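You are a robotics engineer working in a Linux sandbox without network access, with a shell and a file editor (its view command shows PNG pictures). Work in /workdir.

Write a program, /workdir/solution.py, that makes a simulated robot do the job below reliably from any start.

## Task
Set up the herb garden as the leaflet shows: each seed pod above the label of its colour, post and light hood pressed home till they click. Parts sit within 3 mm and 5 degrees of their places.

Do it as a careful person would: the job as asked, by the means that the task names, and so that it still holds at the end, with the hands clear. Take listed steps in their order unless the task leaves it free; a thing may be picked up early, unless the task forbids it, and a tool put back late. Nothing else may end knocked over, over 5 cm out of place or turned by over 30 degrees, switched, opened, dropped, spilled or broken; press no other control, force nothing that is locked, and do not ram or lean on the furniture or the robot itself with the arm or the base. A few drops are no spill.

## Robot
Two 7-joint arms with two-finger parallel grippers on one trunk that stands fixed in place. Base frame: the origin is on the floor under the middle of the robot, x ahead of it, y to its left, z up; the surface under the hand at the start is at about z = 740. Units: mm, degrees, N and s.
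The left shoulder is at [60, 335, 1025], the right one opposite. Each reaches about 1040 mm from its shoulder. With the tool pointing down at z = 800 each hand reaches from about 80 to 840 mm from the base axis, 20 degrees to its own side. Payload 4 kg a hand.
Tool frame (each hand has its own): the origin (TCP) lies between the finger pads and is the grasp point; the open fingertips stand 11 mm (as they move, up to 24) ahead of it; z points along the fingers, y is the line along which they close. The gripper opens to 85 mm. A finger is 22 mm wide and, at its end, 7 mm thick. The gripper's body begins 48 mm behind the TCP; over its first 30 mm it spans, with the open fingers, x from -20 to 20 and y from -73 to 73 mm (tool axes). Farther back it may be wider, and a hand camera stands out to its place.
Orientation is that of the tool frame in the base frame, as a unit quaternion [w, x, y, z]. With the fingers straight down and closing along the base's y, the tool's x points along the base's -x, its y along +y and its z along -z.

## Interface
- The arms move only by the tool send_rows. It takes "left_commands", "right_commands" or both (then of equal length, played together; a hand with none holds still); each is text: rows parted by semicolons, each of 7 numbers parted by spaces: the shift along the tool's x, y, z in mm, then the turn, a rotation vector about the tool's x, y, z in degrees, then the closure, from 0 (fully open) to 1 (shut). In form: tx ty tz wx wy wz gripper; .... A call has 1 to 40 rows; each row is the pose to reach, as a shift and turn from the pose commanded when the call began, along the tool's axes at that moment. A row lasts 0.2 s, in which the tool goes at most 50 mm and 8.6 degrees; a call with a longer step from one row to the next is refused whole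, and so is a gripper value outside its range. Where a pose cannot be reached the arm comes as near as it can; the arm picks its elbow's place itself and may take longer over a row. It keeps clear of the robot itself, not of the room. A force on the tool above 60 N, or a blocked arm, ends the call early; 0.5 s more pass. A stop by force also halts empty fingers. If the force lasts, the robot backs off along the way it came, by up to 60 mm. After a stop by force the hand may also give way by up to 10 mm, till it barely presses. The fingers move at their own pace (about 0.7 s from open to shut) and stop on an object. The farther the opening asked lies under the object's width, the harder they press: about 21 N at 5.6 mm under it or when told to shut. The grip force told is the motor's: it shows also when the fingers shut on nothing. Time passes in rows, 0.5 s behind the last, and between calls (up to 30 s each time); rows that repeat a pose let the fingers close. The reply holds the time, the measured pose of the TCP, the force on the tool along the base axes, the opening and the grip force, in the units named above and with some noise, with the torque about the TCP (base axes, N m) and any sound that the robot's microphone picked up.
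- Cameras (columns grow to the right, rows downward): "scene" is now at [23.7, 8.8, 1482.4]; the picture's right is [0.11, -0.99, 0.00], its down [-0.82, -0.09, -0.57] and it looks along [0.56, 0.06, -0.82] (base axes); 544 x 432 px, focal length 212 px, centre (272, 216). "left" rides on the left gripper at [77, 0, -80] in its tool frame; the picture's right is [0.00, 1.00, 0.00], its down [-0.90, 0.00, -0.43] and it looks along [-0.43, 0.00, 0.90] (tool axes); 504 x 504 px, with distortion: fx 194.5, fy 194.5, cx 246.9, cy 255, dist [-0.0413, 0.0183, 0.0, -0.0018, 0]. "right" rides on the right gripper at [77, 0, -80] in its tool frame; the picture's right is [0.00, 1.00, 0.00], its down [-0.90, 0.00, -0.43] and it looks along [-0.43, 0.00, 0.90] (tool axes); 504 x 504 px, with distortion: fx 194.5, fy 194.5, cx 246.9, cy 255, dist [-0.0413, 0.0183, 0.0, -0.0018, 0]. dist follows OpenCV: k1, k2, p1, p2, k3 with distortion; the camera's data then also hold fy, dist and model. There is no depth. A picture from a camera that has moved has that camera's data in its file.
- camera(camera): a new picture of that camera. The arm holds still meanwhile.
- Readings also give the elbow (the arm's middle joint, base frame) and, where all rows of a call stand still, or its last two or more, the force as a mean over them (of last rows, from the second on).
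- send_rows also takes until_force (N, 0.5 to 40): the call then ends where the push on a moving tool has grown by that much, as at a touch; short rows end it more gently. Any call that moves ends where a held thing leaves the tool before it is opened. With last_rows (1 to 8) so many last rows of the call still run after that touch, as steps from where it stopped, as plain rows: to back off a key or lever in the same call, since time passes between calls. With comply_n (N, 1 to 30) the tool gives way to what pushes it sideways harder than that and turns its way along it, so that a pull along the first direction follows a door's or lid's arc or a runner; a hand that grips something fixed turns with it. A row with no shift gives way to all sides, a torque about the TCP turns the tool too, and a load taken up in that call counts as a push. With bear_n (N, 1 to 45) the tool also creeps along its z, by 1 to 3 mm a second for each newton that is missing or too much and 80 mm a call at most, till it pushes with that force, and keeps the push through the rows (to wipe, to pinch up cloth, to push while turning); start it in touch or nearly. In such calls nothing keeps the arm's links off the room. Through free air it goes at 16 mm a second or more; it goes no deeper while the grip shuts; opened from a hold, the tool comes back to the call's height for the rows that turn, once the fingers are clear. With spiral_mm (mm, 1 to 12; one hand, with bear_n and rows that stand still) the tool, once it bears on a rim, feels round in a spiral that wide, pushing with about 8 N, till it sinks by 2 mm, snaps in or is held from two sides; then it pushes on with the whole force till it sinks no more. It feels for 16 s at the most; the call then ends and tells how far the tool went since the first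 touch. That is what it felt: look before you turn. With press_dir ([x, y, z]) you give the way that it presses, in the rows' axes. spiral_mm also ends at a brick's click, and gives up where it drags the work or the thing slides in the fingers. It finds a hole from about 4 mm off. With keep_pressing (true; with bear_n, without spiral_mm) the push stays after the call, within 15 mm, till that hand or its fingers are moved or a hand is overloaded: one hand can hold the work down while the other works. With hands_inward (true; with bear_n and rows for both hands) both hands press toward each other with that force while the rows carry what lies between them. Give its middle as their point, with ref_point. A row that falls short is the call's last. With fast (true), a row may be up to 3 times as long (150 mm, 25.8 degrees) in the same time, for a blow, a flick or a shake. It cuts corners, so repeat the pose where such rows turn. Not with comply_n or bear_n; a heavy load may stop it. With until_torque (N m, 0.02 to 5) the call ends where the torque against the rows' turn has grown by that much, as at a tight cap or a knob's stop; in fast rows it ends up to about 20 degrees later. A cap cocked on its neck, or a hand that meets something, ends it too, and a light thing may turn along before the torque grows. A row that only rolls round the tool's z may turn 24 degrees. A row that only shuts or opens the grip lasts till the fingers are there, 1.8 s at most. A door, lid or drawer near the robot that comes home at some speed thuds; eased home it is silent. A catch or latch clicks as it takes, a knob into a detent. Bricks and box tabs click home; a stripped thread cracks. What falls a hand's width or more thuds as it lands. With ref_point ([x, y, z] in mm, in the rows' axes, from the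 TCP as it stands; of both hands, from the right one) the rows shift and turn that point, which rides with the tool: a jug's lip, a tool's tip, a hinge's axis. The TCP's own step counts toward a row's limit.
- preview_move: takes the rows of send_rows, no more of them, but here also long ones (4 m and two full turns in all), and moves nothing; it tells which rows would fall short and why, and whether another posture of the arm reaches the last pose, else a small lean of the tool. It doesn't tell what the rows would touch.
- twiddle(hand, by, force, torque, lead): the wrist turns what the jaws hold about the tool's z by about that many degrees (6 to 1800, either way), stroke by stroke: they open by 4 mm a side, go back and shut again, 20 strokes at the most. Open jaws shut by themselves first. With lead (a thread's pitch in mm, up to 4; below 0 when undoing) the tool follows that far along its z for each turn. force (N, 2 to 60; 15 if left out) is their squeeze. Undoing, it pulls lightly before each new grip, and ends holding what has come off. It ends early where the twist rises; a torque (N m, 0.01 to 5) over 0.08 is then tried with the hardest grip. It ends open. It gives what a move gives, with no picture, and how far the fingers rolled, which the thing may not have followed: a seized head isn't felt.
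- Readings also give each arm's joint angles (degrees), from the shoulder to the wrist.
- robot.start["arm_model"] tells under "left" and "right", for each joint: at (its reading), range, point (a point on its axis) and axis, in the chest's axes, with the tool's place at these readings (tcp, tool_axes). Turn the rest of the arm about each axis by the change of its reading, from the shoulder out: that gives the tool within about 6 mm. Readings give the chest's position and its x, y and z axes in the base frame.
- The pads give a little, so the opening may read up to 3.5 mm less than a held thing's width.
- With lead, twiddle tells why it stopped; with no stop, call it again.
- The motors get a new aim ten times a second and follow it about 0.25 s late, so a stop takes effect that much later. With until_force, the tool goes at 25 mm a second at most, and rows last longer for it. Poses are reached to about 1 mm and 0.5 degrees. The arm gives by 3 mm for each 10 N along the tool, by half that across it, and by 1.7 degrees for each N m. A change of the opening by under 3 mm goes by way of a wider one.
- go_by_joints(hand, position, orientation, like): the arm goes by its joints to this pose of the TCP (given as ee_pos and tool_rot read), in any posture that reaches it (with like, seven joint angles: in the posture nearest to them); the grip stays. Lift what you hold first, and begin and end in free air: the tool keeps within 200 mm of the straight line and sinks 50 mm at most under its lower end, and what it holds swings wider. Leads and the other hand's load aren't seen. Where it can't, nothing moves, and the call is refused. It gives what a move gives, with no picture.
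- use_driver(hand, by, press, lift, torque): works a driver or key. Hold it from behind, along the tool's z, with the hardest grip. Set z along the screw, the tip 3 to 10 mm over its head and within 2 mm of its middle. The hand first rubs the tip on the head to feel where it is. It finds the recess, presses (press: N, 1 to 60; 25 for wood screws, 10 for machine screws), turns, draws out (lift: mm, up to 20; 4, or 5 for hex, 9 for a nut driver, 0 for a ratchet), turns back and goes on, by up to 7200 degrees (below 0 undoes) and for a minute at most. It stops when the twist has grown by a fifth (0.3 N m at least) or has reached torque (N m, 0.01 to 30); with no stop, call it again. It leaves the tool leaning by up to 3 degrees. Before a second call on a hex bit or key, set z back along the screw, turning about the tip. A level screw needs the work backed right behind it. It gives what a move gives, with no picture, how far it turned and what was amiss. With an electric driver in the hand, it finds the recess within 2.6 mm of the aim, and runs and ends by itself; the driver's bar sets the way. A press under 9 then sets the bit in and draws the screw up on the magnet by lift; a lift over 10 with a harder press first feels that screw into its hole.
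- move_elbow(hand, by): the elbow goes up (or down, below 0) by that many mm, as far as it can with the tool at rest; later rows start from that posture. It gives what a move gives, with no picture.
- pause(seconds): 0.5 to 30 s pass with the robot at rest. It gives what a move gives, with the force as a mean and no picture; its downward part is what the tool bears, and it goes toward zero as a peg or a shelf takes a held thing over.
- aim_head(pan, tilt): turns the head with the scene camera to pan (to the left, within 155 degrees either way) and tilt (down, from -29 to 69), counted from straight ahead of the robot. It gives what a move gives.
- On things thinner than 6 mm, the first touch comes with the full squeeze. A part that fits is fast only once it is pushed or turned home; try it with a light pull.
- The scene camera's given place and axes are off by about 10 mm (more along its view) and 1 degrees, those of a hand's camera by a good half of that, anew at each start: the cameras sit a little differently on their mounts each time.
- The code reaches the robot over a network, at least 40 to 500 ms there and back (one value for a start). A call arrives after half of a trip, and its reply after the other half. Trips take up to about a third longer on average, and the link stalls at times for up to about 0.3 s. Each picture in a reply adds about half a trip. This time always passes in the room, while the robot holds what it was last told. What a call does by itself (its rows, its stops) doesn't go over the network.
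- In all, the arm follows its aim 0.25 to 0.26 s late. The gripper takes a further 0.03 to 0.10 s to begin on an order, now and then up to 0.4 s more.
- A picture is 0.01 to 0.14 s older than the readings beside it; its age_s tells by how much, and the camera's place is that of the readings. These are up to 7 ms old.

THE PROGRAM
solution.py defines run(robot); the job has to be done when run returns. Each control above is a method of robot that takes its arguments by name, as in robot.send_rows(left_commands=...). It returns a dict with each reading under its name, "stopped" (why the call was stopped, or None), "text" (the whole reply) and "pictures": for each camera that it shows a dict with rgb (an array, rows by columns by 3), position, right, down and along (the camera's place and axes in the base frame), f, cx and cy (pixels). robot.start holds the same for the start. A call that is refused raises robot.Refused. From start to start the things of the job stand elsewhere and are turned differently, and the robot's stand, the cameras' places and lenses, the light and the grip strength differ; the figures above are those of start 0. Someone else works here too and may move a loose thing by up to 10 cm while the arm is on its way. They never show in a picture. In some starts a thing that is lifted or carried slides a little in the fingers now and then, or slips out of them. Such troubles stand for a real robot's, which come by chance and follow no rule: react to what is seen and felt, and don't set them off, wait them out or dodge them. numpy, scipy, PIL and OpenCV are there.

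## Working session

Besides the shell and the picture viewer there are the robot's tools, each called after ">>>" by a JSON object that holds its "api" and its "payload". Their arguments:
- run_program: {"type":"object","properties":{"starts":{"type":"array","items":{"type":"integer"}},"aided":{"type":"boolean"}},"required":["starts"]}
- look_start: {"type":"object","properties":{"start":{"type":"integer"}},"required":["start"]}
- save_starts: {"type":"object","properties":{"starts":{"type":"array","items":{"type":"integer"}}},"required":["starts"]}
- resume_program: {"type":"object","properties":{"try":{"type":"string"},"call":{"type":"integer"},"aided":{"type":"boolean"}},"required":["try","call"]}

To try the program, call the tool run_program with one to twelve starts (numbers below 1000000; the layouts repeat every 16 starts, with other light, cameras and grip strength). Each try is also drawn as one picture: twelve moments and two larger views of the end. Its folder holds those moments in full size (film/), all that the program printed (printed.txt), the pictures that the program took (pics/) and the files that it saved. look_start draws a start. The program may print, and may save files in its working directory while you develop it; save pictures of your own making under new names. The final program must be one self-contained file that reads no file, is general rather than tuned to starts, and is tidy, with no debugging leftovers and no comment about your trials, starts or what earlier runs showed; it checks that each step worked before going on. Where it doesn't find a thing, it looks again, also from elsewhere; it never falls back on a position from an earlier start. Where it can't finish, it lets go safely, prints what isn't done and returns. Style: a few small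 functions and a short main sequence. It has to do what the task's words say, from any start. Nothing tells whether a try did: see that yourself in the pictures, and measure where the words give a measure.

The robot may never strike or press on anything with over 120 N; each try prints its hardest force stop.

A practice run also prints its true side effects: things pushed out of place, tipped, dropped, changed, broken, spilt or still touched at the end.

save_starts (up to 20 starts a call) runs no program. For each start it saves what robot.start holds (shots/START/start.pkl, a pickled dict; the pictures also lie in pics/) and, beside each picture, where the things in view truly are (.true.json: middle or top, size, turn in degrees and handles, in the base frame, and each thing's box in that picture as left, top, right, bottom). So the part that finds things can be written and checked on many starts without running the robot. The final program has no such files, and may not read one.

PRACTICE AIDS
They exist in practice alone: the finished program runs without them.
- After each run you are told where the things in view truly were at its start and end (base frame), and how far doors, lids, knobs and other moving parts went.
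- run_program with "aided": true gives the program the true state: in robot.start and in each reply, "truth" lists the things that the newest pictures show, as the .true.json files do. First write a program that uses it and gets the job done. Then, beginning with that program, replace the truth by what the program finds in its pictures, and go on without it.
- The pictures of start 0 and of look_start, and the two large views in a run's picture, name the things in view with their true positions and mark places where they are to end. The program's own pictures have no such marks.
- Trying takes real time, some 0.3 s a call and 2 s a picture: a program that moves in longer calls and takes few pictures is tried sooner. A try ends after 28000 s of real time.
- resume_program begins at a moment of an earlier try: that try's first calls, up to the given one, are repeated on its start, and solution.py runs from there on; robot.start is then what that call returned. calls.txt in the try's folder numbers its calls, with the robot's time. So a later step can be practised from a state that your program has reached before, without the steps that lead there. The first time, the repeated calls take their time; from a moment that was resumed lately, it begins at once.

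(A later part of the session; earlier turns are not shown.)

```bash
cd /workdir; cat src/a_head.py src/b_parts.py src/c_arm.py src/d_view.py
```

```text
"""Sets up the herb garden: deck, net pots, seed pods, domes, lamp post, light hood.

Poses are 4 x 4 matrices in the base frame (mm). A part's origin is the middle of its
foot; its x runs along the garden and its y points to the garden's rear (the socket).
"""
from collections import Counter
from contextlib import suppress
from dataclasses import dataclass
from functools import cache, cached_property
from itertools import permutations, product

import cv2
import numpy as np
from scipy.ndimage import distance_transform_edt, gaussian_filter1d, map_coordinates, maximum_filter
from scipy.spatial.transform import Rotation

TABLE = 740.0
TRAVEL = 1010.0          # height of the TCP for long moves
UPRIGHT = np.eye(4)
HOLES = (-112.0, -47.0, 47.0, 112.0)
SOCKET = 68.0
TRIES = 24               # for each step
COLOURS = ("green", "blue", "red", "yellow")
SMALL, LARGE = (*COLOURS, "pot", "dome"), ("deck", "hood")


class Trouble(Exception):
    """A step did not work; it may be tried again."""


# ---------------------------------------------------------------- geometry

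def pose(x=0.0, y=0.0, z=0.0, yaw=0.0, pitch=0.0, roll=0.0):
    (ca, cb, cc), (sa, sb, sc) = (f(np.radians([yaw, pitch, roll])) for f in (np.cos, np.sin))
    return np.array([[ca * cb, ca * sb * sc - sa * cc, ca * sb * cc + sa * sc, x],
                     [sa * cb, sa * sb * sc + ca * cc, sa * sb * cc - ca * sc, y],
                     [-sb, cb * sc, cb * cc, z],
                     [0.0, 0.0, 0.0, 1.0]])


def tool(point, heading, tilt):
    """The tool with its camera toward `heading` and its fingers swung that way by `tilt`."""
    return pose(*point, heading, -tilt, 180.0)


def stance(T):
    """Heading and tilt of a tool pose."""
    heading = np.arctan2(T[0, 1], -T[1, 1])
    return np.degrees([heading, np.arctan2(T[0, 2] * np.cos(heading) + T[1, 2] * np.sin(heading), -T[2, 2])])


def twist(T):
    """A pose as a shift and a rotation vector."""
    return np.r_[T[:3, 3], Rotation.from_matrix(T[:3, :3]).as_rotvec(degrees=True)]


def untwist(move):
    T = pose(*move[:3])
    T[:3, :3] = Rotation.from_rotvec(move[3:], degrees=True).as_matrix()
    return T


def apply(T, points):
    return np.asarray(points, float) @ T[:3, :3].T + T[:3, 3]


def raised(T, height):
    return pose(z=height) @ T


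def yaw_of(T):
    return np.degrees(np.arctan2(T[1, 0], T[0, 0]))


def lean_of(T):
    return np.degrees(np.arccos(np.clip(T[2, 2], -1, 1)))


def leaning_toward(T):
    return np.degrees(np.arctan2(T[1, 2], T[0, 2]))


def gap(A, B):
    """Level distance between two poses."""
    return np.linalg.norm(A[:2, 3] - B[:2, 3])


def wrap(angle):
    return (angle + 180.0) % 360.0 - 180.0


inv = np.linalg.inv


# ---------------------------------------------------------------- parts

def lathe(*profile, x=0.0):
    """A convex turned piece from (radius, height) pairs."""
    turn = np.arange(32) * np.pi / 16
    return np.array([(x + r * np.cos(a), r * np.sin(a), z) for r, z in profile for a in turn])


def slab(half_x, half_y, radius, low, high, y=0.0):
    """A box with rounded upright edges."""
    ring = lathe((radius, low), (radius, high)) @ pose(yaw=5.6)[:3, :3]
    return ring + np.sign(ring) * [half_x - radius, half_y - radius, 0] + [0, y, 0]


def wedge(*profile):
    """A piece of the post from (inset, height) pairs."""
    return np.array([(side * x, y, z) for inset, z in profile for side in (-1, 1)
                     for x, y in ((13.75 - 1.4 * inset, inset - 9), (8 - 0.7 * inset, 9 - inset))])


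@dataclass(eq=False)
class Outline:
    """Convex pieces whose common silhouette shows as an edge in one mix of the colours."""
    mix: str
    pieces: list
    beside: list = ()            # pieces of another colour that hide some of it
    hole: bool = False


@dataclass
class Kind:
    blocks: list                 # rounded boxes that it fills: x, y, half x, half y, radius, top
    outlines: list
    mark: tuple = ()             # the patch that it is found by: colour, half x, half y, height
    grasps: list = ()            # x, y, heading, width
    grip: float = 0.0            # height of the grip above the foot
    seat: float = 0.0            # height of its foot above the table when it is in place
    lead: float = 0.0            # height above the seat at which it is still free
    slack: float = 0.0           # it is in once it is this near to its seat
    turns: tuple = (0,)          # turns in which it fits
    falls: list = ()             # the ways it can lie after a fall
    lying_mark: tuple = ()       # the patch that it is found by then, if that is another one
    clicks: bool = False         # it is gripped on flat sides and pressed home


@dataclass(eq=False)
class Part:
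    name: str
    T: np.ndarray

    @property
    def kind(self):
        return KINDS[self.name]

    @property
    def middle(self):
        return apply(self.T, [0, 0, self.kind.blocks[0][-1] / 2])

    @property
    def pieces(self):
        return [apply(self.T, piece) for line in self.kind.outlines if not line.hole for piece in line.pieces]

    @property
    def body(self):
        """Points that fill its blocks."""
        spans = [[np.linspace(low, high, int((high - low) / 15) + 2)
                  for low, high in ((x - half_x, x + half_x), (y - half_y, y + half_y), (0, top))]
                 for x, y, half_x, half_y, _, top in self.kind.blocks]
        return apply(self.T, [point for span in spans for point in product(*span)])

    @property
    def mark(self):
        return self.kind.lying_mark if self.kind.lying_mark and lean_of(self.T) > 45 else self.kind.mark

    @property
    def foot(self):
        return min(self.T[2, 3], np.vstack(self.pieces)[:, 2].min())

    @property
    def floor(self):
        """How far down the fingers may go beside it: not below the deck, if it is up there."""
        return max(self.foot, TABLE + 74) if self.middle[2] > TABLE + 70 else self.foot

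    def bears(self, T):
        """Whether this part of the garden is below a part at T."""
        return T[2, 3] > TABLE + 25 and room([[*T[:2, 3], TABLE + 65]], [self])[0] == 0


def room(points, parts):
    """Distance of each point from the nearest of these parts."""
    nearest = np.full(len(points), 99.0)
    for part in parts:
        local = apply(inv(part.T), points)
        for x, y, half_x, half_y, radius, top in part.kind.blocks:
            side = np.linalg.norm((abs(local[:, :2] - [x, y]) - [half_x - radius, half_y - radius]).clip(0), axis=1)
            above = abs(local[:, 2] - top / 2) - top / 2
            nearest = np.minimum(nearest, np.hypot((side - radius).clip(0), above.clip(0)))
    return nearest


def tipped(*pitches):
    return [pose(pitch=pitch) for pitch in pitches]


def pod(colour):
    cap, body = lathe((13.2, 34.7), (12.7, 45), (12, 46.2)), lathe((11, 0), (13.2, 7), (13.2, 35))
    return Kind([(0, 0, 13.5, 13.5, 13.5, 47)], [Outline(colour, [cap]), Outline("dark", [body], [cap])],
                (colour, 12, 12, 42), [(0, 0, 0, 26.5)], 42, 50.5, 43, 12, ANY, tipped(90, 180))


# Weights of red, green and blue that give 0 on the table and about 1 on the thing.
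MIXES = {"white": (-7, 0, 7), "glass": ((-11, 11, 0), (5, -10, 5)), "deck": (-3, 6, -3), "dark": (-0.5, -0.5, -0.5),
         "green": (-2, 2, 0), "blue": (-1.4, 0, 1.4), "red": (1.7, -1.7, 0), "yellow": (0, 1.9, -1.9),
         "knob": (3, -6, 3), "shaded": ((-7, 0, 7), (-0.5, -0.5, -0.5))}
# Least and greatest tint of each colour (see View.tint).
TINTS = {"white": ((0.04, 0.08, -0.5), (0.16, 0.25, 9)), "deck": ((0.17, 0.05, -0.7), (0.37, 0.3, 9)),
         "dark": ((-0.03, 0.13, -9), (0.2, 0.45, -0.5)), "green": ((0.37, 0, -9), (9, 0.45, 9)),
         "blue": ((0, 0.5, -9), (9, 9, 9)), "red": ((-9, -9, -9), (-0.33, 0, 9)),
         "yellow": ((-0.25, -9, -9), (0.2, -0.33, 9))}
ANY = tuple(range(0, 360, 15))
CAP, SHAFT = wedge((0, 153.5), (0, 167), (2, 170)), wedge((0, 0), (0, 153.5))
KINDS = {
    "tank": Kind([(0, 0, 150, 50, 11, 70), (0, SOCKET, 22, 18, 2, 70)],
                 [Outline("white", [slab(150, 50, 11, 0, 70), slab(22, 18, 1, 0, 70, SOCKET)])],
                 ("white", 150, 50, 70)),
    "deck": Kind([(0, 0, 150, 50, 11, 10), (0, 0, 12, 12, 12, 30)],
                 [Outline("deck", [slab(150.4, 50.4, 11, 6, 9.8)]),
                  Outline("knob", [lathe((11.3, 10), (11, 27), (10, 28.5))])]
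                 + [Outline("deck", [lathe((17.6, z), x=u) for z in (7, 10)], hole=True) for u in HOLES],
                 ("deck", 150, 50, 10), [(0, 0, heading, 22) for heading in ANY], 24, 64, 14, 1.5, (0, 180)),
    "pot": Kind([(0, 0, 21, 21, 21, 39)],
                [Outline("dark", [lathe((14, 0), (17.2, 3.5), (17.2, 28)), lathe((21.2, 28), (21, 32), (16.7, 38))])],
                ("dark", 19, 19, 26), [(0, 0, 0, 41)], 32, 46.5, 35, 14, ANY, tipped(83, 180)),
    **{colour: pod(colour) for colour in COLOURS},
    "dome": Kind([(0, 0, 21, 21, 21, 37)],
                 [Outline("glass", [lathe((21.4, 0), (21.2, 26), (18.6, 32.7), (10, 37))])],
                 ("white", 20, 20, 20), [(0, 0, 0, 42)], 22, 77.5, 28, 4, ANY, tipped(90, 116, 180)),
    "post": Kind([(0, 0, 14, 9, 1, 170)], [Outline("dark", [CAP]), Outline("shaded", [SHAFT], [CAP])],
                 ("dark", 10, 10, 165),
                 [(0, 0, 0, 18), (0, 0, 180, 18)]
                 + [(-1.5 * side, -4.1, heading + 17.7 * side, 26.2) for side in (-1, 1) for heading in (90, 270)],
                 154, 30, 49, 12, falls=[pose(pitch=90) @ pose(yaw=face) for face in (90, -90, -17.7, 197.7)],
                 lying_mark=("white", 77, 12, 77), clicks=True),
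    "hood": Kind([(0, 0, 130, 25, 5, 24), (0, SOCKET, 22, 19, 1, 24), (0, 40, 14, 20, 1, 24)],
                 [Outline("white", [slab(130, 25, 5, 0.5, 20.7), slab(14, 20, 1, 10, 21, 40),
                                    slab(22, 18.3, 1, 0.5, 22.7, SOCKET)]),
                  Outline("deck", [slab(111, 12, 1, 22.5, 22.6)])],
                 ("deck", 111, 12, 22), [(0, SOCKET, 90, 44), (0, SOCKET, 270, 44)], 13, 184, 25, 8, clicks=True),
    "stand": Kind([(0, 0, 36, 36, 20, 36)], [Outline("red", [lathe((42, 0), (42, 36))])]),
}

# ---------------------------------------------------------------- arms

def fingertip(opening):
    """How far the fingertips stand ahead of the TCP."""
    return np.sqrt(57.15 ** 2 - (opening / 2 - 4.9) ** 2) - 32.05


def finger_pieces(opening):
    """Fingers, their links and the palm as convex pieces in the tool frame."""
    tip, y = fingertip(opening), opening / 2
    cuts = [(tip, 11, y, y + 7), (tip - 7, 11, y, y + 13), (tip - 32, 12, y, y + 13),
            (tip - 37, 20, y - 2, y + 31), (-62, 20, 6, y / 4 + 63), (-80, 20, 6, y / 4 + 63)]
    rings = [np.array([(x, v, z) for x in (-half, half) for v in (inner, outer)])
             for z, half, inner, outer in cuts]
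    pieces = [np.vstack(pair) * [1, side, 1] for pair in zip(rings, rings[1:]) for side in (-1, 1)]
    return pieces + [np.array([(x, v, z) for x in (-28, 28) for v in (-32, 32) for z in (-56, -80)])]


@cache
def hand_points(opening):
    """Points on fingers, camera and wrist, in the tool frame."""
    points = [(a + b) / 2 for piece in finger_pieces(opening) for i, a in enumerate(piece) for b in piece[i:]]
    points += [(x, v, z) for x in (55, 76, 97) for v in (-22, 0, 22) for z in (-62, -84, -105)]
    points += [(47 * np.cos(a), 47 * np.sin(a), z)
               for a in np.arange(14) * np.pi / 7 for z in range(-100, -330, -25)]
    return np.unique(np.round(points), axis=0)


class Arm:
    UPPER, FORE, WRIST = 421.0, 314.4, 309.5

    def __init__(self, robot, side):
        self.robot, self.side = robot, side
        self.sign = 1 if side == "left" else -1
        self.shoulder = np.array([60.0, 335.0 * self.sign, 1025.0])
        self.reading = robot.start
        self.aim = self.pose
        self.closure = 0.0
        self.held_width = None
        self.part = self.hold = None      # what it has gripped, and that part's pose in the tool frame
        self.clicked = False
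        self.camera_fix = np.zeros(6)
        self.wood = None

    def read(self, name):
        return np.array(self.reading[f"{self.side}_{name}"], float)

    @property
    def pose(self):
        T = pose(*self.read("ee_pos"))
        T[:3, :3] = Rotation.from_quat(np.roll(self.read("tool_rot"), -1)).as_matrix()
        return T

    @property
    def opening(self):
        return float(self.read("grip_width"))

    @property
    def give(self):
        """How far the load on the tool keeps it above its aim."""
        return 0.3 * self.read("ft_force")[2]

    def posture(self, T):
        """Joint angles with the elbow up, and the distance from shoulder to wrist."""
        d = T[:3, 3] - self.WRIST * T[:3, 2] - self.shoulder
        span = np.linalg.norm(d)
        a, b, c = self.UPPER, self.FORE, np.clip(span, 120, self.UPPER + self.FORE - 0.5)
        swing = np.degrees(np.arctan2(d[1], d[0]))
        lift = np.degrees(np.arccos(d[2] / span) - np.arccos((a * a + c * c - b * b) / (2 * a * c)))
        bend = np.degrees(np.arccos((c * c - a * a - b * b) / (2 * a * b)))
        W = pose(yaw=swing, pitch=lift + bend).T[:3, :3] @ T[:3, :3] @ np.diag([-1, -1, 1])
        q5, q6, q7 = np.degrees([np.arctan2(W[1, 2], W[0, 2]), np.arccos(W[2, 2]),
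                                 np.arctan2(W[2, 1], -W[2, 0])])
        return np.array([-self.sign * swing, lift, 0, bend, self.sign * q5, q6, self.sign * q7]), span

    def strain(self, T):
        """0 for an easy pose, growing toward the arm's limits, infinite beyond them."""
        q, span = self.posture(T)
        left = np.array([(732 - span) / 40, (66 - q[0]) / 15, (q[0] + 40) / 20, (140 - q[3]) / 15,
                         (120 - abs(q[4])) / 60, (q[5] - 12) / 20, (112 - q[5]) / 15, (165 - abs(q[6])) / 60,
                         (self.sign * T[1, 3] + 280) / 250])
        return np.inf if left.min() < 0 else np.sum(np.maximum(1 - left, 0) ** 2) + (q[6] / 200) ** 2

    def outward(self, point):
        """The heading from the shoulder to this point."""
        return np.degrees(np.arctan2(*(point - self.shoulder)[1::-1]))

    def drawn_in(self, T, distance):
        inward = (self.shoulder - T[:3, 3]) * [1, 1, 0]
        return pose(*inward * distance / np.linalg.norm(inward)) @ T

    def way_up(self, T, clutter=None):
        """From T straight up as far as the arm reaches, then inward to a free place at travelling height."""
        knee, top = T, raised(T, max(TRAVEL - T[2, 3], 0))
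        while knee[2, 3] < TRAVEL - 15 and self.posture(knee)[1] < 720:
            knee = raised(knee, 15)
        for _ in range(20):
            if self.posture(top)[1] < 720 and not (clutter and clutter.room(top[None, :3, 3])[0] < 110):
                break
            top = self.drawn_in(top, 15)
        return [knee, top] if gap(knee, top) > 1 else [top]

    def note(self, reply, aim):
        self.reading, self.aim = reply, aim
        self.clicked |= any(sound in reply["text"].partition("heard")[2] for sound in ("snap", "click"))
        if np.linalg.norm((self.pose - raised(aim, self.give))[:3, 3]) > 5:
            self.aim = raised(self.pose, -self.give)
        if self.held_width and self.opening < self.held_width - 8:
            self.held_width = None
            raise Trouble("it slipped out of the fingers")
        return not reply["stopped"]

    def send(self, rows, **options):
        text = ";".join(" ".join(f"{v:.3f}" for v in (*twist(inv(self.aim) @ T), self.closure)) for T in rows)
        self.reading = self.robot.send_rows(**{f"{self.side}_commands": text}, **options)
        aim = rows[-1]
        if self.reading["stopped"]:
            aim = min(rows, key=lambda T: np.linalg.norm((T - self.pose)[:3, 3]))
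            aim = raised(aim, (self.pose - aim)[2, 3] - self.give)
        return self.note(self.reading, aim)

    def move(self, *way, step=25.0, **options):
        """Moves straight from pose to pose; tells whether the move ran to its end."""
        rows = []
        for start, end in zip([self.aim, *way], way):
            leg = twist(inv(start) @ end)
            count = int(max(np.linalg.norm(leg[:3]) / step, np.linalg.norm(leg[3:]) / 6.5)) + 1
            rows += [start @ untwist(leg * (i + 1) / count) for i in range(count)]
        return all(self.send(rows[i:i + 39] + rows[i:i + 39][-1:], **options) for i in range(0, len(rows), 39))

    def go(self, *way):
        if not self.move(*way):
            raise Trouble("the hand met something on its way")

    def rise(self, clutter):
        if self.pose[2, 3] < TRAVEL - 20:
            self.move(*self.way_up(self.aim, clutter))

    def by_joints(self, T):
        """Tells whether there was a way by the joints to this pose, with the elbow up."""
        turn = np.roll(Rotation.from_matrix(T[:3, :3]).as_quat(), 1)
        try:
            reply = self.robot.go_by_joints(hand=self.side, position=T[:3, 3].tolist(),
                                            orientation=turn.tolist(), like=self.posture(T)[0].tolist())
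        except self.robot.Refused:
            return False
        if not self.note(reply, T):
            raise Trouble("the arm was stopped on its way")
        return True

    def swing(self, T):
        """Goes to a pose at travelling height, if need be by way of easier ones."""
        for _ in range(3):
            if self.by_joints(T):
                return
            middle = (T[:3, 3] + self.pose[:3, 3]) / 2
            easy = self.way_up(tool(middle, self.outward(middle), 10))[-1]
            if not self.by_joints(easy):
                self.go(easy)
        raise Trouble("the arm found no way there")

    def open(self, opening):
        self.held_width = None
        self.closure = 1 - opening / 85.0
        self.send([self.aim])

    def grip(self, part, width, tolerance):
        """Shuts the fingers; tells whether they hold something of this width."""
        before, self.closure = self.opening, 1.0
        self.send([self.aim])
        if abs(self.opening - width) > tolerance:
            self.open(before)
            return False
        self.held_width, self.part, self.hold, self.clicked = self.opening, part, inv(self.pose) @ part.T, False
        return True

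    def let_go(self):
        if self.give > 1.2:
            self.move(raised(self.aim, self.give))
        self.open(self.held_width + 12)
        self.go(raised(self.aim, 55))

    def look(self):
        return View(self, self.robot.camera(camera=self.side)["pictures"][self.side])

# ---------------------------------------------------------------- pictures

class View:
    """One picture of a hand camera."""

    def __init__(self, arm, picture):
        self.arm, self.picture, self.tool = arm, picture, arm.pose
        u, _, v = np.linalg.svd(np.c_[picture["right"], picture["down"], picture["along"]])
        self.mount = pose(*picture["position"])
        self.mount[:3, :3] = u @ v
        self.rgb = np.asarray(picture["rgb"], np.float32) + 1
        self.fingers = [apply(self.tool, piece) for piece in finger_pieces(arm.opening)]

    @property
    def frame(self):
        return self.mount @ pose(*self.arm.camera_fix)

    def project(self, points):
        lens = self.picture
        k1, k2, p1, p2, k3 = lens["dist"]
        q = apply(inv(self.frame), points)
        x, y = (np.clip(q[..., i] / np.maximum(q[..., 2], 1e-3), -4, 4) for i in (0, 1))
        r = x * x + y * y
        g = 1 + r * (k1 + r * (k2 + r * k3))
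        return np.stack([lens["f"] * (x * g + 2 * p1 * x * y + p2 * (r + 2 * x * x)) + lens["cx"] - 0.5,
                         lens["fy"] * (y * g + p1 * (r + 2 * y * y) + 2 * p2 * x * y) + lens["cy"] - 0.5], -1)

    def cover(self, pieces, margin):
        """Mask of the pixels on or near these convex pieces."""
        mask = np.zeros(self.rgb.shape[:2], np.uint8)
        for piece in pieces:
            cv2.fillConvexPoly(mask, cv2.convexHull(np.round(self.project(piece)).astype(np.int32)), 1)
        return cv2.dilate(mask, np.ones((2 * margin + 1,) * 2, np.uint8)) > 0

    def lookup(self, image, points):
        """The picture's values where these points show, and whether they are in sight."""
        uv = self.project(points)
        at = np.moveaxis(uv[..., ::-1], -1, 0)
        return map_coordinates(image, at, order=1), map_coordinates(self.open, at, order=0)

    @cached_property
    def open(self):
        mask = np.zeros(self.rgb.shape[:2], bool)
        mask[4:-4, 4:-4] = True
        return mask & ~self.cover(self.fingers, 3)

    @cached_property
    def balanced(self):
        """The picture with the table made grey."""
        return self.rgb / np.float32(np.exp([0, *self.arm.wood[:2]]))

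    @cached_property
    def logs(self):
        r, g, b = np.log(cv2.GaussianBlur(self.rgb, (0, 0), 0.8)).transpose(2, 0, 1)
        return np.stack([g - r, b - r, (r + g + b) / 3])

    @cached_property
    def tint(self):
        """Log of green over red, blue over red and brightness, all 0 on the bare table."""
        return self.logs - self.arm.wood[:, None, None]

    def shows(self, colour, points):
        """For each point: whether it shows this colour, and whether it is in sight."""
        low, high = np.reshape(TINTS[colour], (2, 3, 1, 1))
        value, seen = self.lookup(1.0 * ((self.tint > low) & (self.tint < high)).all(0), points)
        return value * seen, seen


def grid(xs, ys, zs):
    return np.stack(np.meshgrid(xs, ys, zs, indexing="ij"), -1).squeeze()


def wood_colour(views):
    """The commonest colour on the table."""
    table = grid(np.arange(320, 780, 8), np.arange(-400, 600, 8), [TABLE])
    samples = np.hstack([[value[seen] for value, seen in (view.lookup(layer, table) for layer in view.logs)]
                         for view in views])
    colour = np.percentile(samples, 35, axis=1)
    for _ in range(4):
        colour = np.median(samples[:, (abs(samples[:2].T - colour[:2]) < 0.05).all(1)], axis=1)
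    return colour


class Clutter:
    """Room taken by things that are not part of the job: leaflets, walls, other kits."""
    LOW, STEP = np.array([420.0, -600.0, TABLE + 8]), 8.0

    def __init__(self, views, known):
        cells = self.LOW + self.STEP * grid(range(85), range(175), range(14))
        votes, free = np.zeros(cells.shape[:3]), np.zeros(cells.shape[:3], bool)
        for view in views:
            a, b, _ = view.tint
            other = cv2.dilate(((abs(a) > 0.045) | (abs(b) > 0.075)).astype(np.uint8), np.ones((3, 3))) > 0
            taken, seen = view.lookup(1.0 * (other & ~view.cover(known, 7)), cells)
            votes += seen
            free |= seen & (taken < 0.5)
        self.taken = ~free & (votes > 0)
        self.taken = np.logical_and.accumulate(maximum_filter(self.taken, (3, 3, 1)), axis=2) & self.taken
        self.field = distance_transform_edt(~self.taken, self.STEP) - distance_transform_edt(self.taken, self.STEP) / 2

    def room(self, points):
        """Distance of each point from the clutter; what stands tall is taken to go on upward."""
        at = (np.asarray(points) - self.LOW) / self.STEP
        return map_coordinates(self.field, np.c_[at[:, :2], at[:, 2].clip(0, 13)].T, order=1, cval=199) - 2
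```

```bash
cd /workdir; cat src/e_fit.py src/f_find.py
```

```text
# ---------------------------------------------------------------- measuring

# How far a thing may be from where it is thought to be: x, y, z (mm), yaw, pitch, roll (degrees).
CAMERA_PLAY = (3.5, 3.5, 7.0, 0.5, 0.5, 0.5)
STANDING = (10.0, 10.0, 0.05, 10.0, 0.01, 0.01)
ASKEW = (15.0, 15.0, 10.0, 20.0, 20.0, 20.0)
IN_HAND = (1.0, 0.5, 1.5, 0.3, 1.0, 0.01)
SLID = (3.0, 0.5, 5.0, 4.0, 4.0, 1.5)


def silhouette(eye, outline, T):
    """Points along the silhouette as seen from `eye`, and the outward normal of the sight cone at each."""
    cones, points, normals = [], [], []
    for piece in (*outline.pieces, *outline.beside):
        rays = apply(T, piece) - eye
        ahead = rays.mean(0)
        across = np.cross(ahead, [0.6, 0.8, 0.0])
        flat = rays @ np.c_[across, np.cross(ahead, across) / np.linalg.norm(ahead)] / (rays @ ahead)[:, None]
        corners = rays[cv2.convexHull(np.float32(flat * 1000), returnPoints=False)[:, 0]]
        after = np.roll(corners, -1, 0)
        outward = np.cross(after, corners)
        outward /= np.linalg.norm(outward, axis=1)[:, None] + 1e-9
        ends = np.cumsum(np.linalg.norm(after - corners, axis=1))
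        along = np.arange(0.7, ends[-1], 1.5)
        side = np.searchsorted(ends, along)
        back = (ends[side] - along) / np.diff(ends, prepend=0)[side]
        points.append(after[side] + back[:, None] * (corners - after)[side])
        normals.append(outward[side])
        cones.append(outward)
    keep = []
    for k, rays in enumerate(points):
        outside = [(rays @ cone.T).max(1) > 0 for j, cone in enumerate(cones) if j != k]
        keep.append(np.all([flag != outline.hole for flag in outside] + [np.full(len(rays), k < len(outline.pieces))], axis=0))
    keep = np.concatenate(keep)
    return np.vstack(points)[keep] + eye, np.vstack(normals)[keep]


def find_edges(view, outline, T, reach, visible, floor=0):
    """Looks across the silhouette for its edge.

    Gives the points, the outward gradient (pixels per mm) and how many pixels the edge
    lies outside of each, NaN where there is none.
    """
    points, normals = silhouette(view.frame[:3, 3], outline, T)
    uv = view.project(points)
    travelled = np.cumsum(np.linalg.norm(np.diff(uv, axis=0, prepend=uv[:1]), axis=1))
    keep = (np.diff(travelled // 2.5, prepend=-1) > 0) & map_coordinates(visible, uv.T[::-1], order=0)
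    keep &= points[:, 2] > floor
    points, normals, uv = points[keep], normals[keep], uv[keep]
    sight = points - view.frame[:3, 3]
    tangent = view.project(points + np.cross(sight, normals) / np.linalg.norm(sight, axis=1)[:, None] * 0.1) - uv
    outward = tangent[:, ::-1] * [1, -1] / np.linalg.norm(tangent, axis=1)[:, None]
    scale = ((view.project(points + 0.1 * normals) - uv) * outward).sum(1) * 10
    outward *= np.sign(scale)[:, None]
    if not len(points):
        return points, normals, scale
    steps = np.arange(-reach - 2, reach + 2.01, 0.25)
    where = np.float32(uv[:, None] + steps[:, None] * outward[:, None])
    colours = cv2.remap(view.balanced, where[..., 0], where[..., 1], cv2.INTER_CUBIC, None, cv2.BORDER_REPLICATE)
    profile = colours @ np.atleast_2d(MIXES[outline.mix]).T / colours.mean((1, 2), keepdims=True)
    slope = (gaussian_filter1d(profile, 3, axis=1, order=1, mode="nearest") * (4 if outline.hole else -4)).max(2)
    peaks = (slope > np.roll(slope, 1, 1)) & (slope >= np.roll(slope, -1, 1)) & (abs(steps) <= reach)
    merit = np.where(peaks & (slope > 0.07), slope * np.exp(-0.5 * (steps / reach) ** 2), 0)
    best = merit.argmax(1)
    return points, normals * abs(scale)[:, None], np.where(merit.max(1) > 0, steps[best], np.nan)


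def lever(frame, points, gradient):
    """Change of each edge (pixels) per mm and degree that the points move in `frame`."""
    pull, arm = gradient @ frame[:3, :3], apply(inv(frame), points)
    return np.c_[pull, np.radians(np.cross(arm, pull)[:, ::-1])]


def fit(views, parts, play, hiding=(), pivot=None, arms=(), reaches=(6, 4, 2, 2), floor=0):
    """Moves the parts, within `play` (mm and degrees about a level frame or `pivot`), onto their edges.

    The cameras of `arms` are corrected along with them. Gives for each part the share of its
    silhouette that was found.
    """
    movers = list(parts) + list(arms)
    spread = np.concatenate([play] * len(parts) + [CAMERA_PLAY] * len(arms))
    moved = np.concatenate([np.zeros(6)] * len(parts) + [arm.camera_fix for arm in arms])
    frames = [pose(*part.middle) if pivot is None else pivot for part in parts]
    starts = [inv(frame) @ part.T for frame, part in zip(frames, parts)]
    visible = [view.open & ~view.cover(hiding, 2) for view in views]
    for reach in reaches:
        rows, offsets, owners = [], [], []
        for (view, mask), (k, part) in product(zip(views, visible), enumerate(parts)):
            for outline in part.kind.outlines:
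                points, gradient, offset = find_edges(view, outline, part.T, reach, mask, floor)
                block = np.zeros((len(points), len(movers), 6))
                block[:, k] = lever(frames[k] @ pose(*moved[6 * k:6 * k + 3]), points, gradient)
                if view.arm in arms:
                    block[:, movers.index(view.arm)] = -lever(view.frame, points, gradient)
                rows.append(block.reshape(len(points), moved.size) * spread)
                offsets.append(offset)
                owners.append(np.full(len(points), k))
        offsets, owners = np.concatenate(offsets), np.concatenate(owners)
        found = ~np.isnan(offsets)
        A, b, step = np.vstack(rows)[found], offsets[found], np.zeros(moved.size)
        for width in (reach / 2, reach / 3, reach / 5, reach / 5):
            weighted = A.T / (1 + ((b - A @ step) / width) ** 2)
            step = np.linalg.solve(weighted @ A + np.eye(moved.size), weighted @ b - moved / spread)
        moved += step * spread
        for k, part in enumerate(parts):
            part.T = frames[k] @ pose(*moved[6 * k:6 * k + 6]) @ starts[k]
        for k, arm in enumerate(arms, len(parts)):
            arm.camera_fix = moved[6 * k:6 * k + 6].copy()
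    hits = owners[found][abs(b - A @ step) < 1.0]
    return np.bincount(hits, minlength=len(parts)) / (np.bincount(owners, minlength=len(parts)) + 4)


def held_part(arm, view):
    """The part in the hand, followed in the picture if it is of a kind that shows well there."""
    name = arm.part.name
    for play, reaches in ((IN_HAND, (5, 3, 2)), (SLID, (14, 10, 6, 4, 2, 2))) * (name in ("deck", "pot", "dome")):
        part = Part(name, arm.pose @ arm.hold)
        if fit([view], [part], play, pivot=arm.pose, reaches=reaches)[0] > 0.68:
            return part
    return Part(name, arm.pose @ arm.hold)


def spins(part):
    """Whether it is round and stands on one of its ends, so that its turn does not matter."""
    return part.kind.turns == ANY and abs(part.T[2, 2]) > 0.9


def play_of(part):
    """How a part that rests somewhere may have moved."""
    return (10.0, 10.0, 0.05, 0.01, 0.01, 0.01) if spins(part) else STANDING


# ---------------------------------------------------------------- finding

def patches(views, mark, z, count):
    """Where a patch of this colour and size shows best at height z: x, y and turn."""
    colour, half_x, half_y, _ = mark
    cells = grid(np.arange(240, 1100, 4), np.arange(-520, 760, 4), [z])
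    hits, seen = np.sum([view.shows(colour, cells) for view in views], axis=0)
    share = hits / (seen + 1.0)
    steps = 4 * np.arange(-(half_x // 4) - 5, half_x // 4 + 6)
    turns, scores = range(0, 180, 3) if half_x > half_y else (0,), []
    for turn in turns:
        local = abs(grid(steps, steps, [0]) @ pose(yaw=turn)[:3, :2]) - [half_x - 12, half_y - 12]
        outside = np.linalg.norm(local.clip(0), axis=2) - 12
        patch, ring = outside < -1, (outside > 3) & (outside < 11)
        scores.append(cv2.filter2D(share, -1, patch / patch.sum() - ring / ring.sum()))
    best, turn = np.max(scores, axis=0), np.argmax(scores, axis=0)
    peaks = sorted(zip(*np.nonzero((best == maximum_filter(best, 9)) & (best > 0.12))), key=lambda at: -best[at])
    return [(*cells[at][:2], turns[turn[at]], best[at]) for at in peaks[:count]]


def resting(name, lie, level):
    """A part that lies this way on this level."""
    return Part(name, raised(lie, level - Part(name, lie).foot))


def pieces_above(parts, level):
    return [piece for part in parts for piece in part.pieces if piece[:, 2].max() > level + 3]


def best_lie(views, rest, x, y, turn, hiding=()):
    """Fits a resting part with its mark near x, y in every turn; gives the best one and its support."""
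    _, half_x, half_y, height = rest.mark
    mark = apply(rest.T, [0, 0, height])
    yaws = (0, 180) if half_x > half_y else (0,) if spins(rest) else ANY[::2]
    tries = [Part(rest.name, pose(x, y, 0, turn + yaw) @ pose(*-mark[:2]) @ rest.T) for yaw in yaws]
    support = fit(views, tries, STANDING, hiding, reaches=(7, 4, 3, 2))
    return support.max(), tries[support.argmax()]


def candidates(views, name, count, known, level=TABLE, lies=(UPRIGHT,)):
    """Places where a part of this kind may rest on this level, each with its merit."""
    for rest in (resting(name, lie, level) for lie in lies):
        z = apply(rest.T, [0, 0, rest.mark[3]])[2]
        for x, y, turn, clearness in patches(views, rest.mark, z, count + 4):
            if room([[x, y, z]], known)[0] > 2:
                support, part = best_lie(views, rest, x, y, turn, pieces_above(known, max(level, z - 35)))
                yield support * clearness ** 0.5, part


def centred(name, T):
    """A part with its middle at T."""
    return Part(name, T @ pose(z=-KINDS[name].blocks[0][-1] / 2))


def winnow(views, tries, reaches, keep):
    """Fits each of these parts freely; gives the best few, with their support."""
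    support = np.concatenate([fit(views, tries[i:i + 8], ASKEW, reaches=reaches) for i in range(0, len(tries), 8)])
    return [(support[i], tries[i]) for i in np.argsort(-support)[:keep]]


def askew(views, name, built):
    """Places where a part of this kind may rest on or against the garden at any slant, each with its merit."""
    def is_new(part):
        return all(np.linalg.norm(part.middle - other.middle) > 27 for other in built if other.name == name)

    if name in SMALL:
        tries = [centred(name, built[0].T @ pose(*at))
                 for at in product(range(-144, 145, 18), range(-36, 37, 18), (82, 100))]
        places = []
        for _, part in winnow(views, tries, (7, 4, 3), 40):
            if is_new(part) and all(np.linalg.norm(part.middle - place) > 6 for place in places):
                places.append(part.middle)
        tries = [centred(name, pose(*place, yaw, pitch))
                 for place, yaw, pitch in product(places[:7], ANY[::4], (20, 60, 105, 150))]
    else:
        lies = KINDS[name].falls or [pose(roll=roll) for roll in range(-60, 61, 30)]
        tries = [centred(name, pose(x, y, z, turn + flip, pitch) @ lie) for z in (TABLE + 40, TABLE + 100)
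                 for x, y, turn, _ in patches(views, Part(name, lies[0]).mark, z, 1)
                 for flip, pitch, lie in product((0, 180), (-18, 0, 18), lies)]
    if tries:
        tries = [part for _, part in winnow(views, tries, (5, 3, 2) if name in SMALL else (14, 10, 7, 5), 8)]
        for support, part in winnow(views, tries, (4, 3, 2, 2), 8):
            if is_new(part) and part.middle[2] > TABLE + 24 and room(part.body, built).min() < 8:
                if name in SMALL:
                    part = centred(name, pose(*part.middle, leaning_toward(part.T), lean_of(part.T)))
                yield 1.5 * (support - 0.49), part


def read_labels(views, garden):
    """The colours of the labels on the tank's front, in the order of the holes, if they are plain."""
    spots = np.array([[apply(garden, (u + du, -50, z)) for du in (-12, 0, 12) for z in (45, 50, 55)] for u in HOLES])
    facing = [view for view in views if apply(inv(garden), view.frame[:3, 3])[1] < -65]
    votes = {colour: sum((view.shows(colour, spots)[0].mean(1) for view in facing), np.zeros(4)) for colour in COLOURS}
    second, best = sorted((sum(votes[colour][i] for i, colour in enumerate(order)), order)
                          for order in permutations(COLOURS))[-2:]
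    return best[1] if best[0] - second[0] > 0.8 else None
```

```bash
cd /workdir; cat src/g_plan.py; 
```

```text
# ---------------------------------------------------------------- planning

@dataclass
class Plan:
    cost: float
    arm: Arm = None
    grasp: np.ndarray = None     # the tool's pose on the part
    width: float = 0.0
    start: np.ndarray = None
    goal: np.ndarray = None


def top_grasps(kind):
    """Grasps from above: cost, pose on the part and width."""
    for tilt, (x, y, heading, width) in product((0, 10, -10, 20, -20, 30, 40, 50), kind.grasps):
        height = max(kind.grip, 12 + abs(tilt) / 6)
        grasp = tool((x, y, height), heading, tilt) @ pose(z=9 - fingertip(width))
        yield (tilt / 35) ** 2 + 2 * (x != 0), grasp, width


def side_grasps(part):
    """Grasps from all slants and by its ends, for a part that has fallen over."""
    kind, along = part.kind, yaw_of(part.T) if spins(part) else leaning_toward(part.T)
    width, length = 2 * np.mean(kind.blocks[0][2:4]), kind.blocks[0][-1]
    heights = (kind.grip - 3, kind.grip - 12) if length < 70 else (145, 115, 85, 55)
    ways = [(0, height, turn, width) for height in heights for turn in (0, 180)]
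    if length < 70 and abs(part.T[2, 2]) < 0.2:
        ways += [(1, length / 2, turn, length) for turn in (90, 270)]
    for (cost, height, turn, opening), tilt in product(ways, range(-30, 81, 10)):
        T = tool(apply(part.T, [0, 0, height]), along + turn, tilt) @ pose(z=7 - fingertip(opening))
        lift = max(part.floor + 2 - apply(T, hand_points(opening))[:, 2].min(), 0)
        if lift < 7:
            yield cost + lift / 10 + (tilt < -20), inv(part.T) @ raised(T, lift), opening


def off_centre(grasps):
    """These grasps, and the same a little to either side, for a part that rests against something."""
    return [(cost + abs(x) / 3, T @ pose(x), width) for cost, T, width in grasps for x in (0, -6, 6)]


def approach_cost(arm, T, width, level, others, clutter):
    """Cost of coming down to T and leaving again; infinite where that can't be done."""
    if abs(T[2, 1]) > 0.5 or T[2, 2] > 0.02 or arm.strain(T) == np.inf:
        return np.inf
    if apply(T, hand_points(width))[:, 2].min() < level + 1.5:
        return np.inf
    knee, top = (arm.way_up(T, clutter) * 2)[:2]
    strain = max(arm.strain(stop) for stop in (T, raised(T, 50), knee, top))
    if strain == np.inf:
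        return strain
    low, middle, high = (apply(stop, hand_points(width + 12)) for stop in (T, knee, top))
    points = np.vstack([low, 0.5 * low + 0.5 * middle, middle, 0.7 * middle + 0.3 * high, 0.3 * middle + 0.7 * high])
    free = min(room(points[points[:, 2] < 960], others).min(), clutter.room(points).min() + 6)
    return np.inf if free < 3 else strain + 5 * max(1 - free / 22, 0) ** 2 + (4 * T[2, 1]) ** 2


def plan_move(arms, part, grasps, goals, others, clutter):
    """The easiest way to take a part to one of the goals, which come with their costs; None if there is none."""
    best = Plan(np.inf)
    starts = [part.T @ pose(yaw=turn) for turn in (ANY if spins(part) else (0,))]
    around_start, around_goal = ([other for other in others if not other.bears(T)] for T in (part.T, goals[0][1]))
    for (cost, grasp, width), arm in product(grasps, arms):
        if cost >= best.cost:
            continue
        picks = [(cost + approach_cost(arm, T @ grasp, width, part.floor, around_start, clutter), T) for T in starts]
        picks = [pick for pick in picks if pick[0] < best.cost]
        places = [(extra + approach_cost(arm, T @ grasp, width, TABLE, around_goal, clutter), T)
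                  for extra, T in goals if picks and cost + extra < best.cost]
        for (first, start), (second, goal) in product(picks, places):
            turn = wrap(stance(start @ grasp)[0] - stance(goal @ grasp)[0])
            if first + second + (turn / 180) ** 2 < best.cost:
                best = Plan(first + second + (turn / 180) ** 2, arm, grasp, width, start, goal)
    return best if best.arm else None


def between(arm, A, B):
    """Poses from A to B, turning so that the camera never faces the shoulder."""
    ends = []
    for T in (A, B):
        heading, tilt = stance(T)
        outward = arm.outward(T[:3, 3])
        ends.append([*T[:2, 3], min(A[2, 3], B[2, 3]), outward + wrap(heading - outward), tilt])
    count = int((abs(np.diff(ends, axis=0)) / [18, 18, 1, 5, 5]).max()) + 2
    return [tool(row[:3], *row[3:]) for row in np.linspace(*ends, count)]


def low_way(arm, end, load, others, clutter):
    """A way from the hand's pose to `end` that clears everything by a finger's width and no more, or None."""
    points = np.vstack([hand_points(45), load])
    ends = [raised(T, height) for T in (arm.aim, end) for height in (0, 30)]
    tight = min(15, *(clutter.room(apply(T, points)).min() - 4 for T in ends))
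    bearable = 0.5 + min(max(map(arm.strain, ends)), 9)

    def lift(T):
        for height in range(0, 330, 10):
            at = apply(raised(T, height), points)
            if (arm.strain(raised(T, height)) < bearable and at[:, 2].min() > TABLE + 15
                    and clutter.room(at).min() > tight and room(at, others).min() > 15):
                return height
        return np.inf

    for first, last in sorted(product((0, 70, 140, 210), (0, 70)), key=sum):
        stops = [arm.aim, arm.drawn_in(arm.aim, first), arm.drawn_in(end, last), end]
        way = [T for A, B in zip(stops, stops[1:]) for T in between(arm, A, B)[:-1]] + [end]
        heights = maximum_filter([T[2, 3] + lift(T) for T in way], 3)
        if heights.max() < np.inf:
            return [raised(T, z - T[2, 3]) for T, z in zip(way, heights)] + [end]
    return None
```

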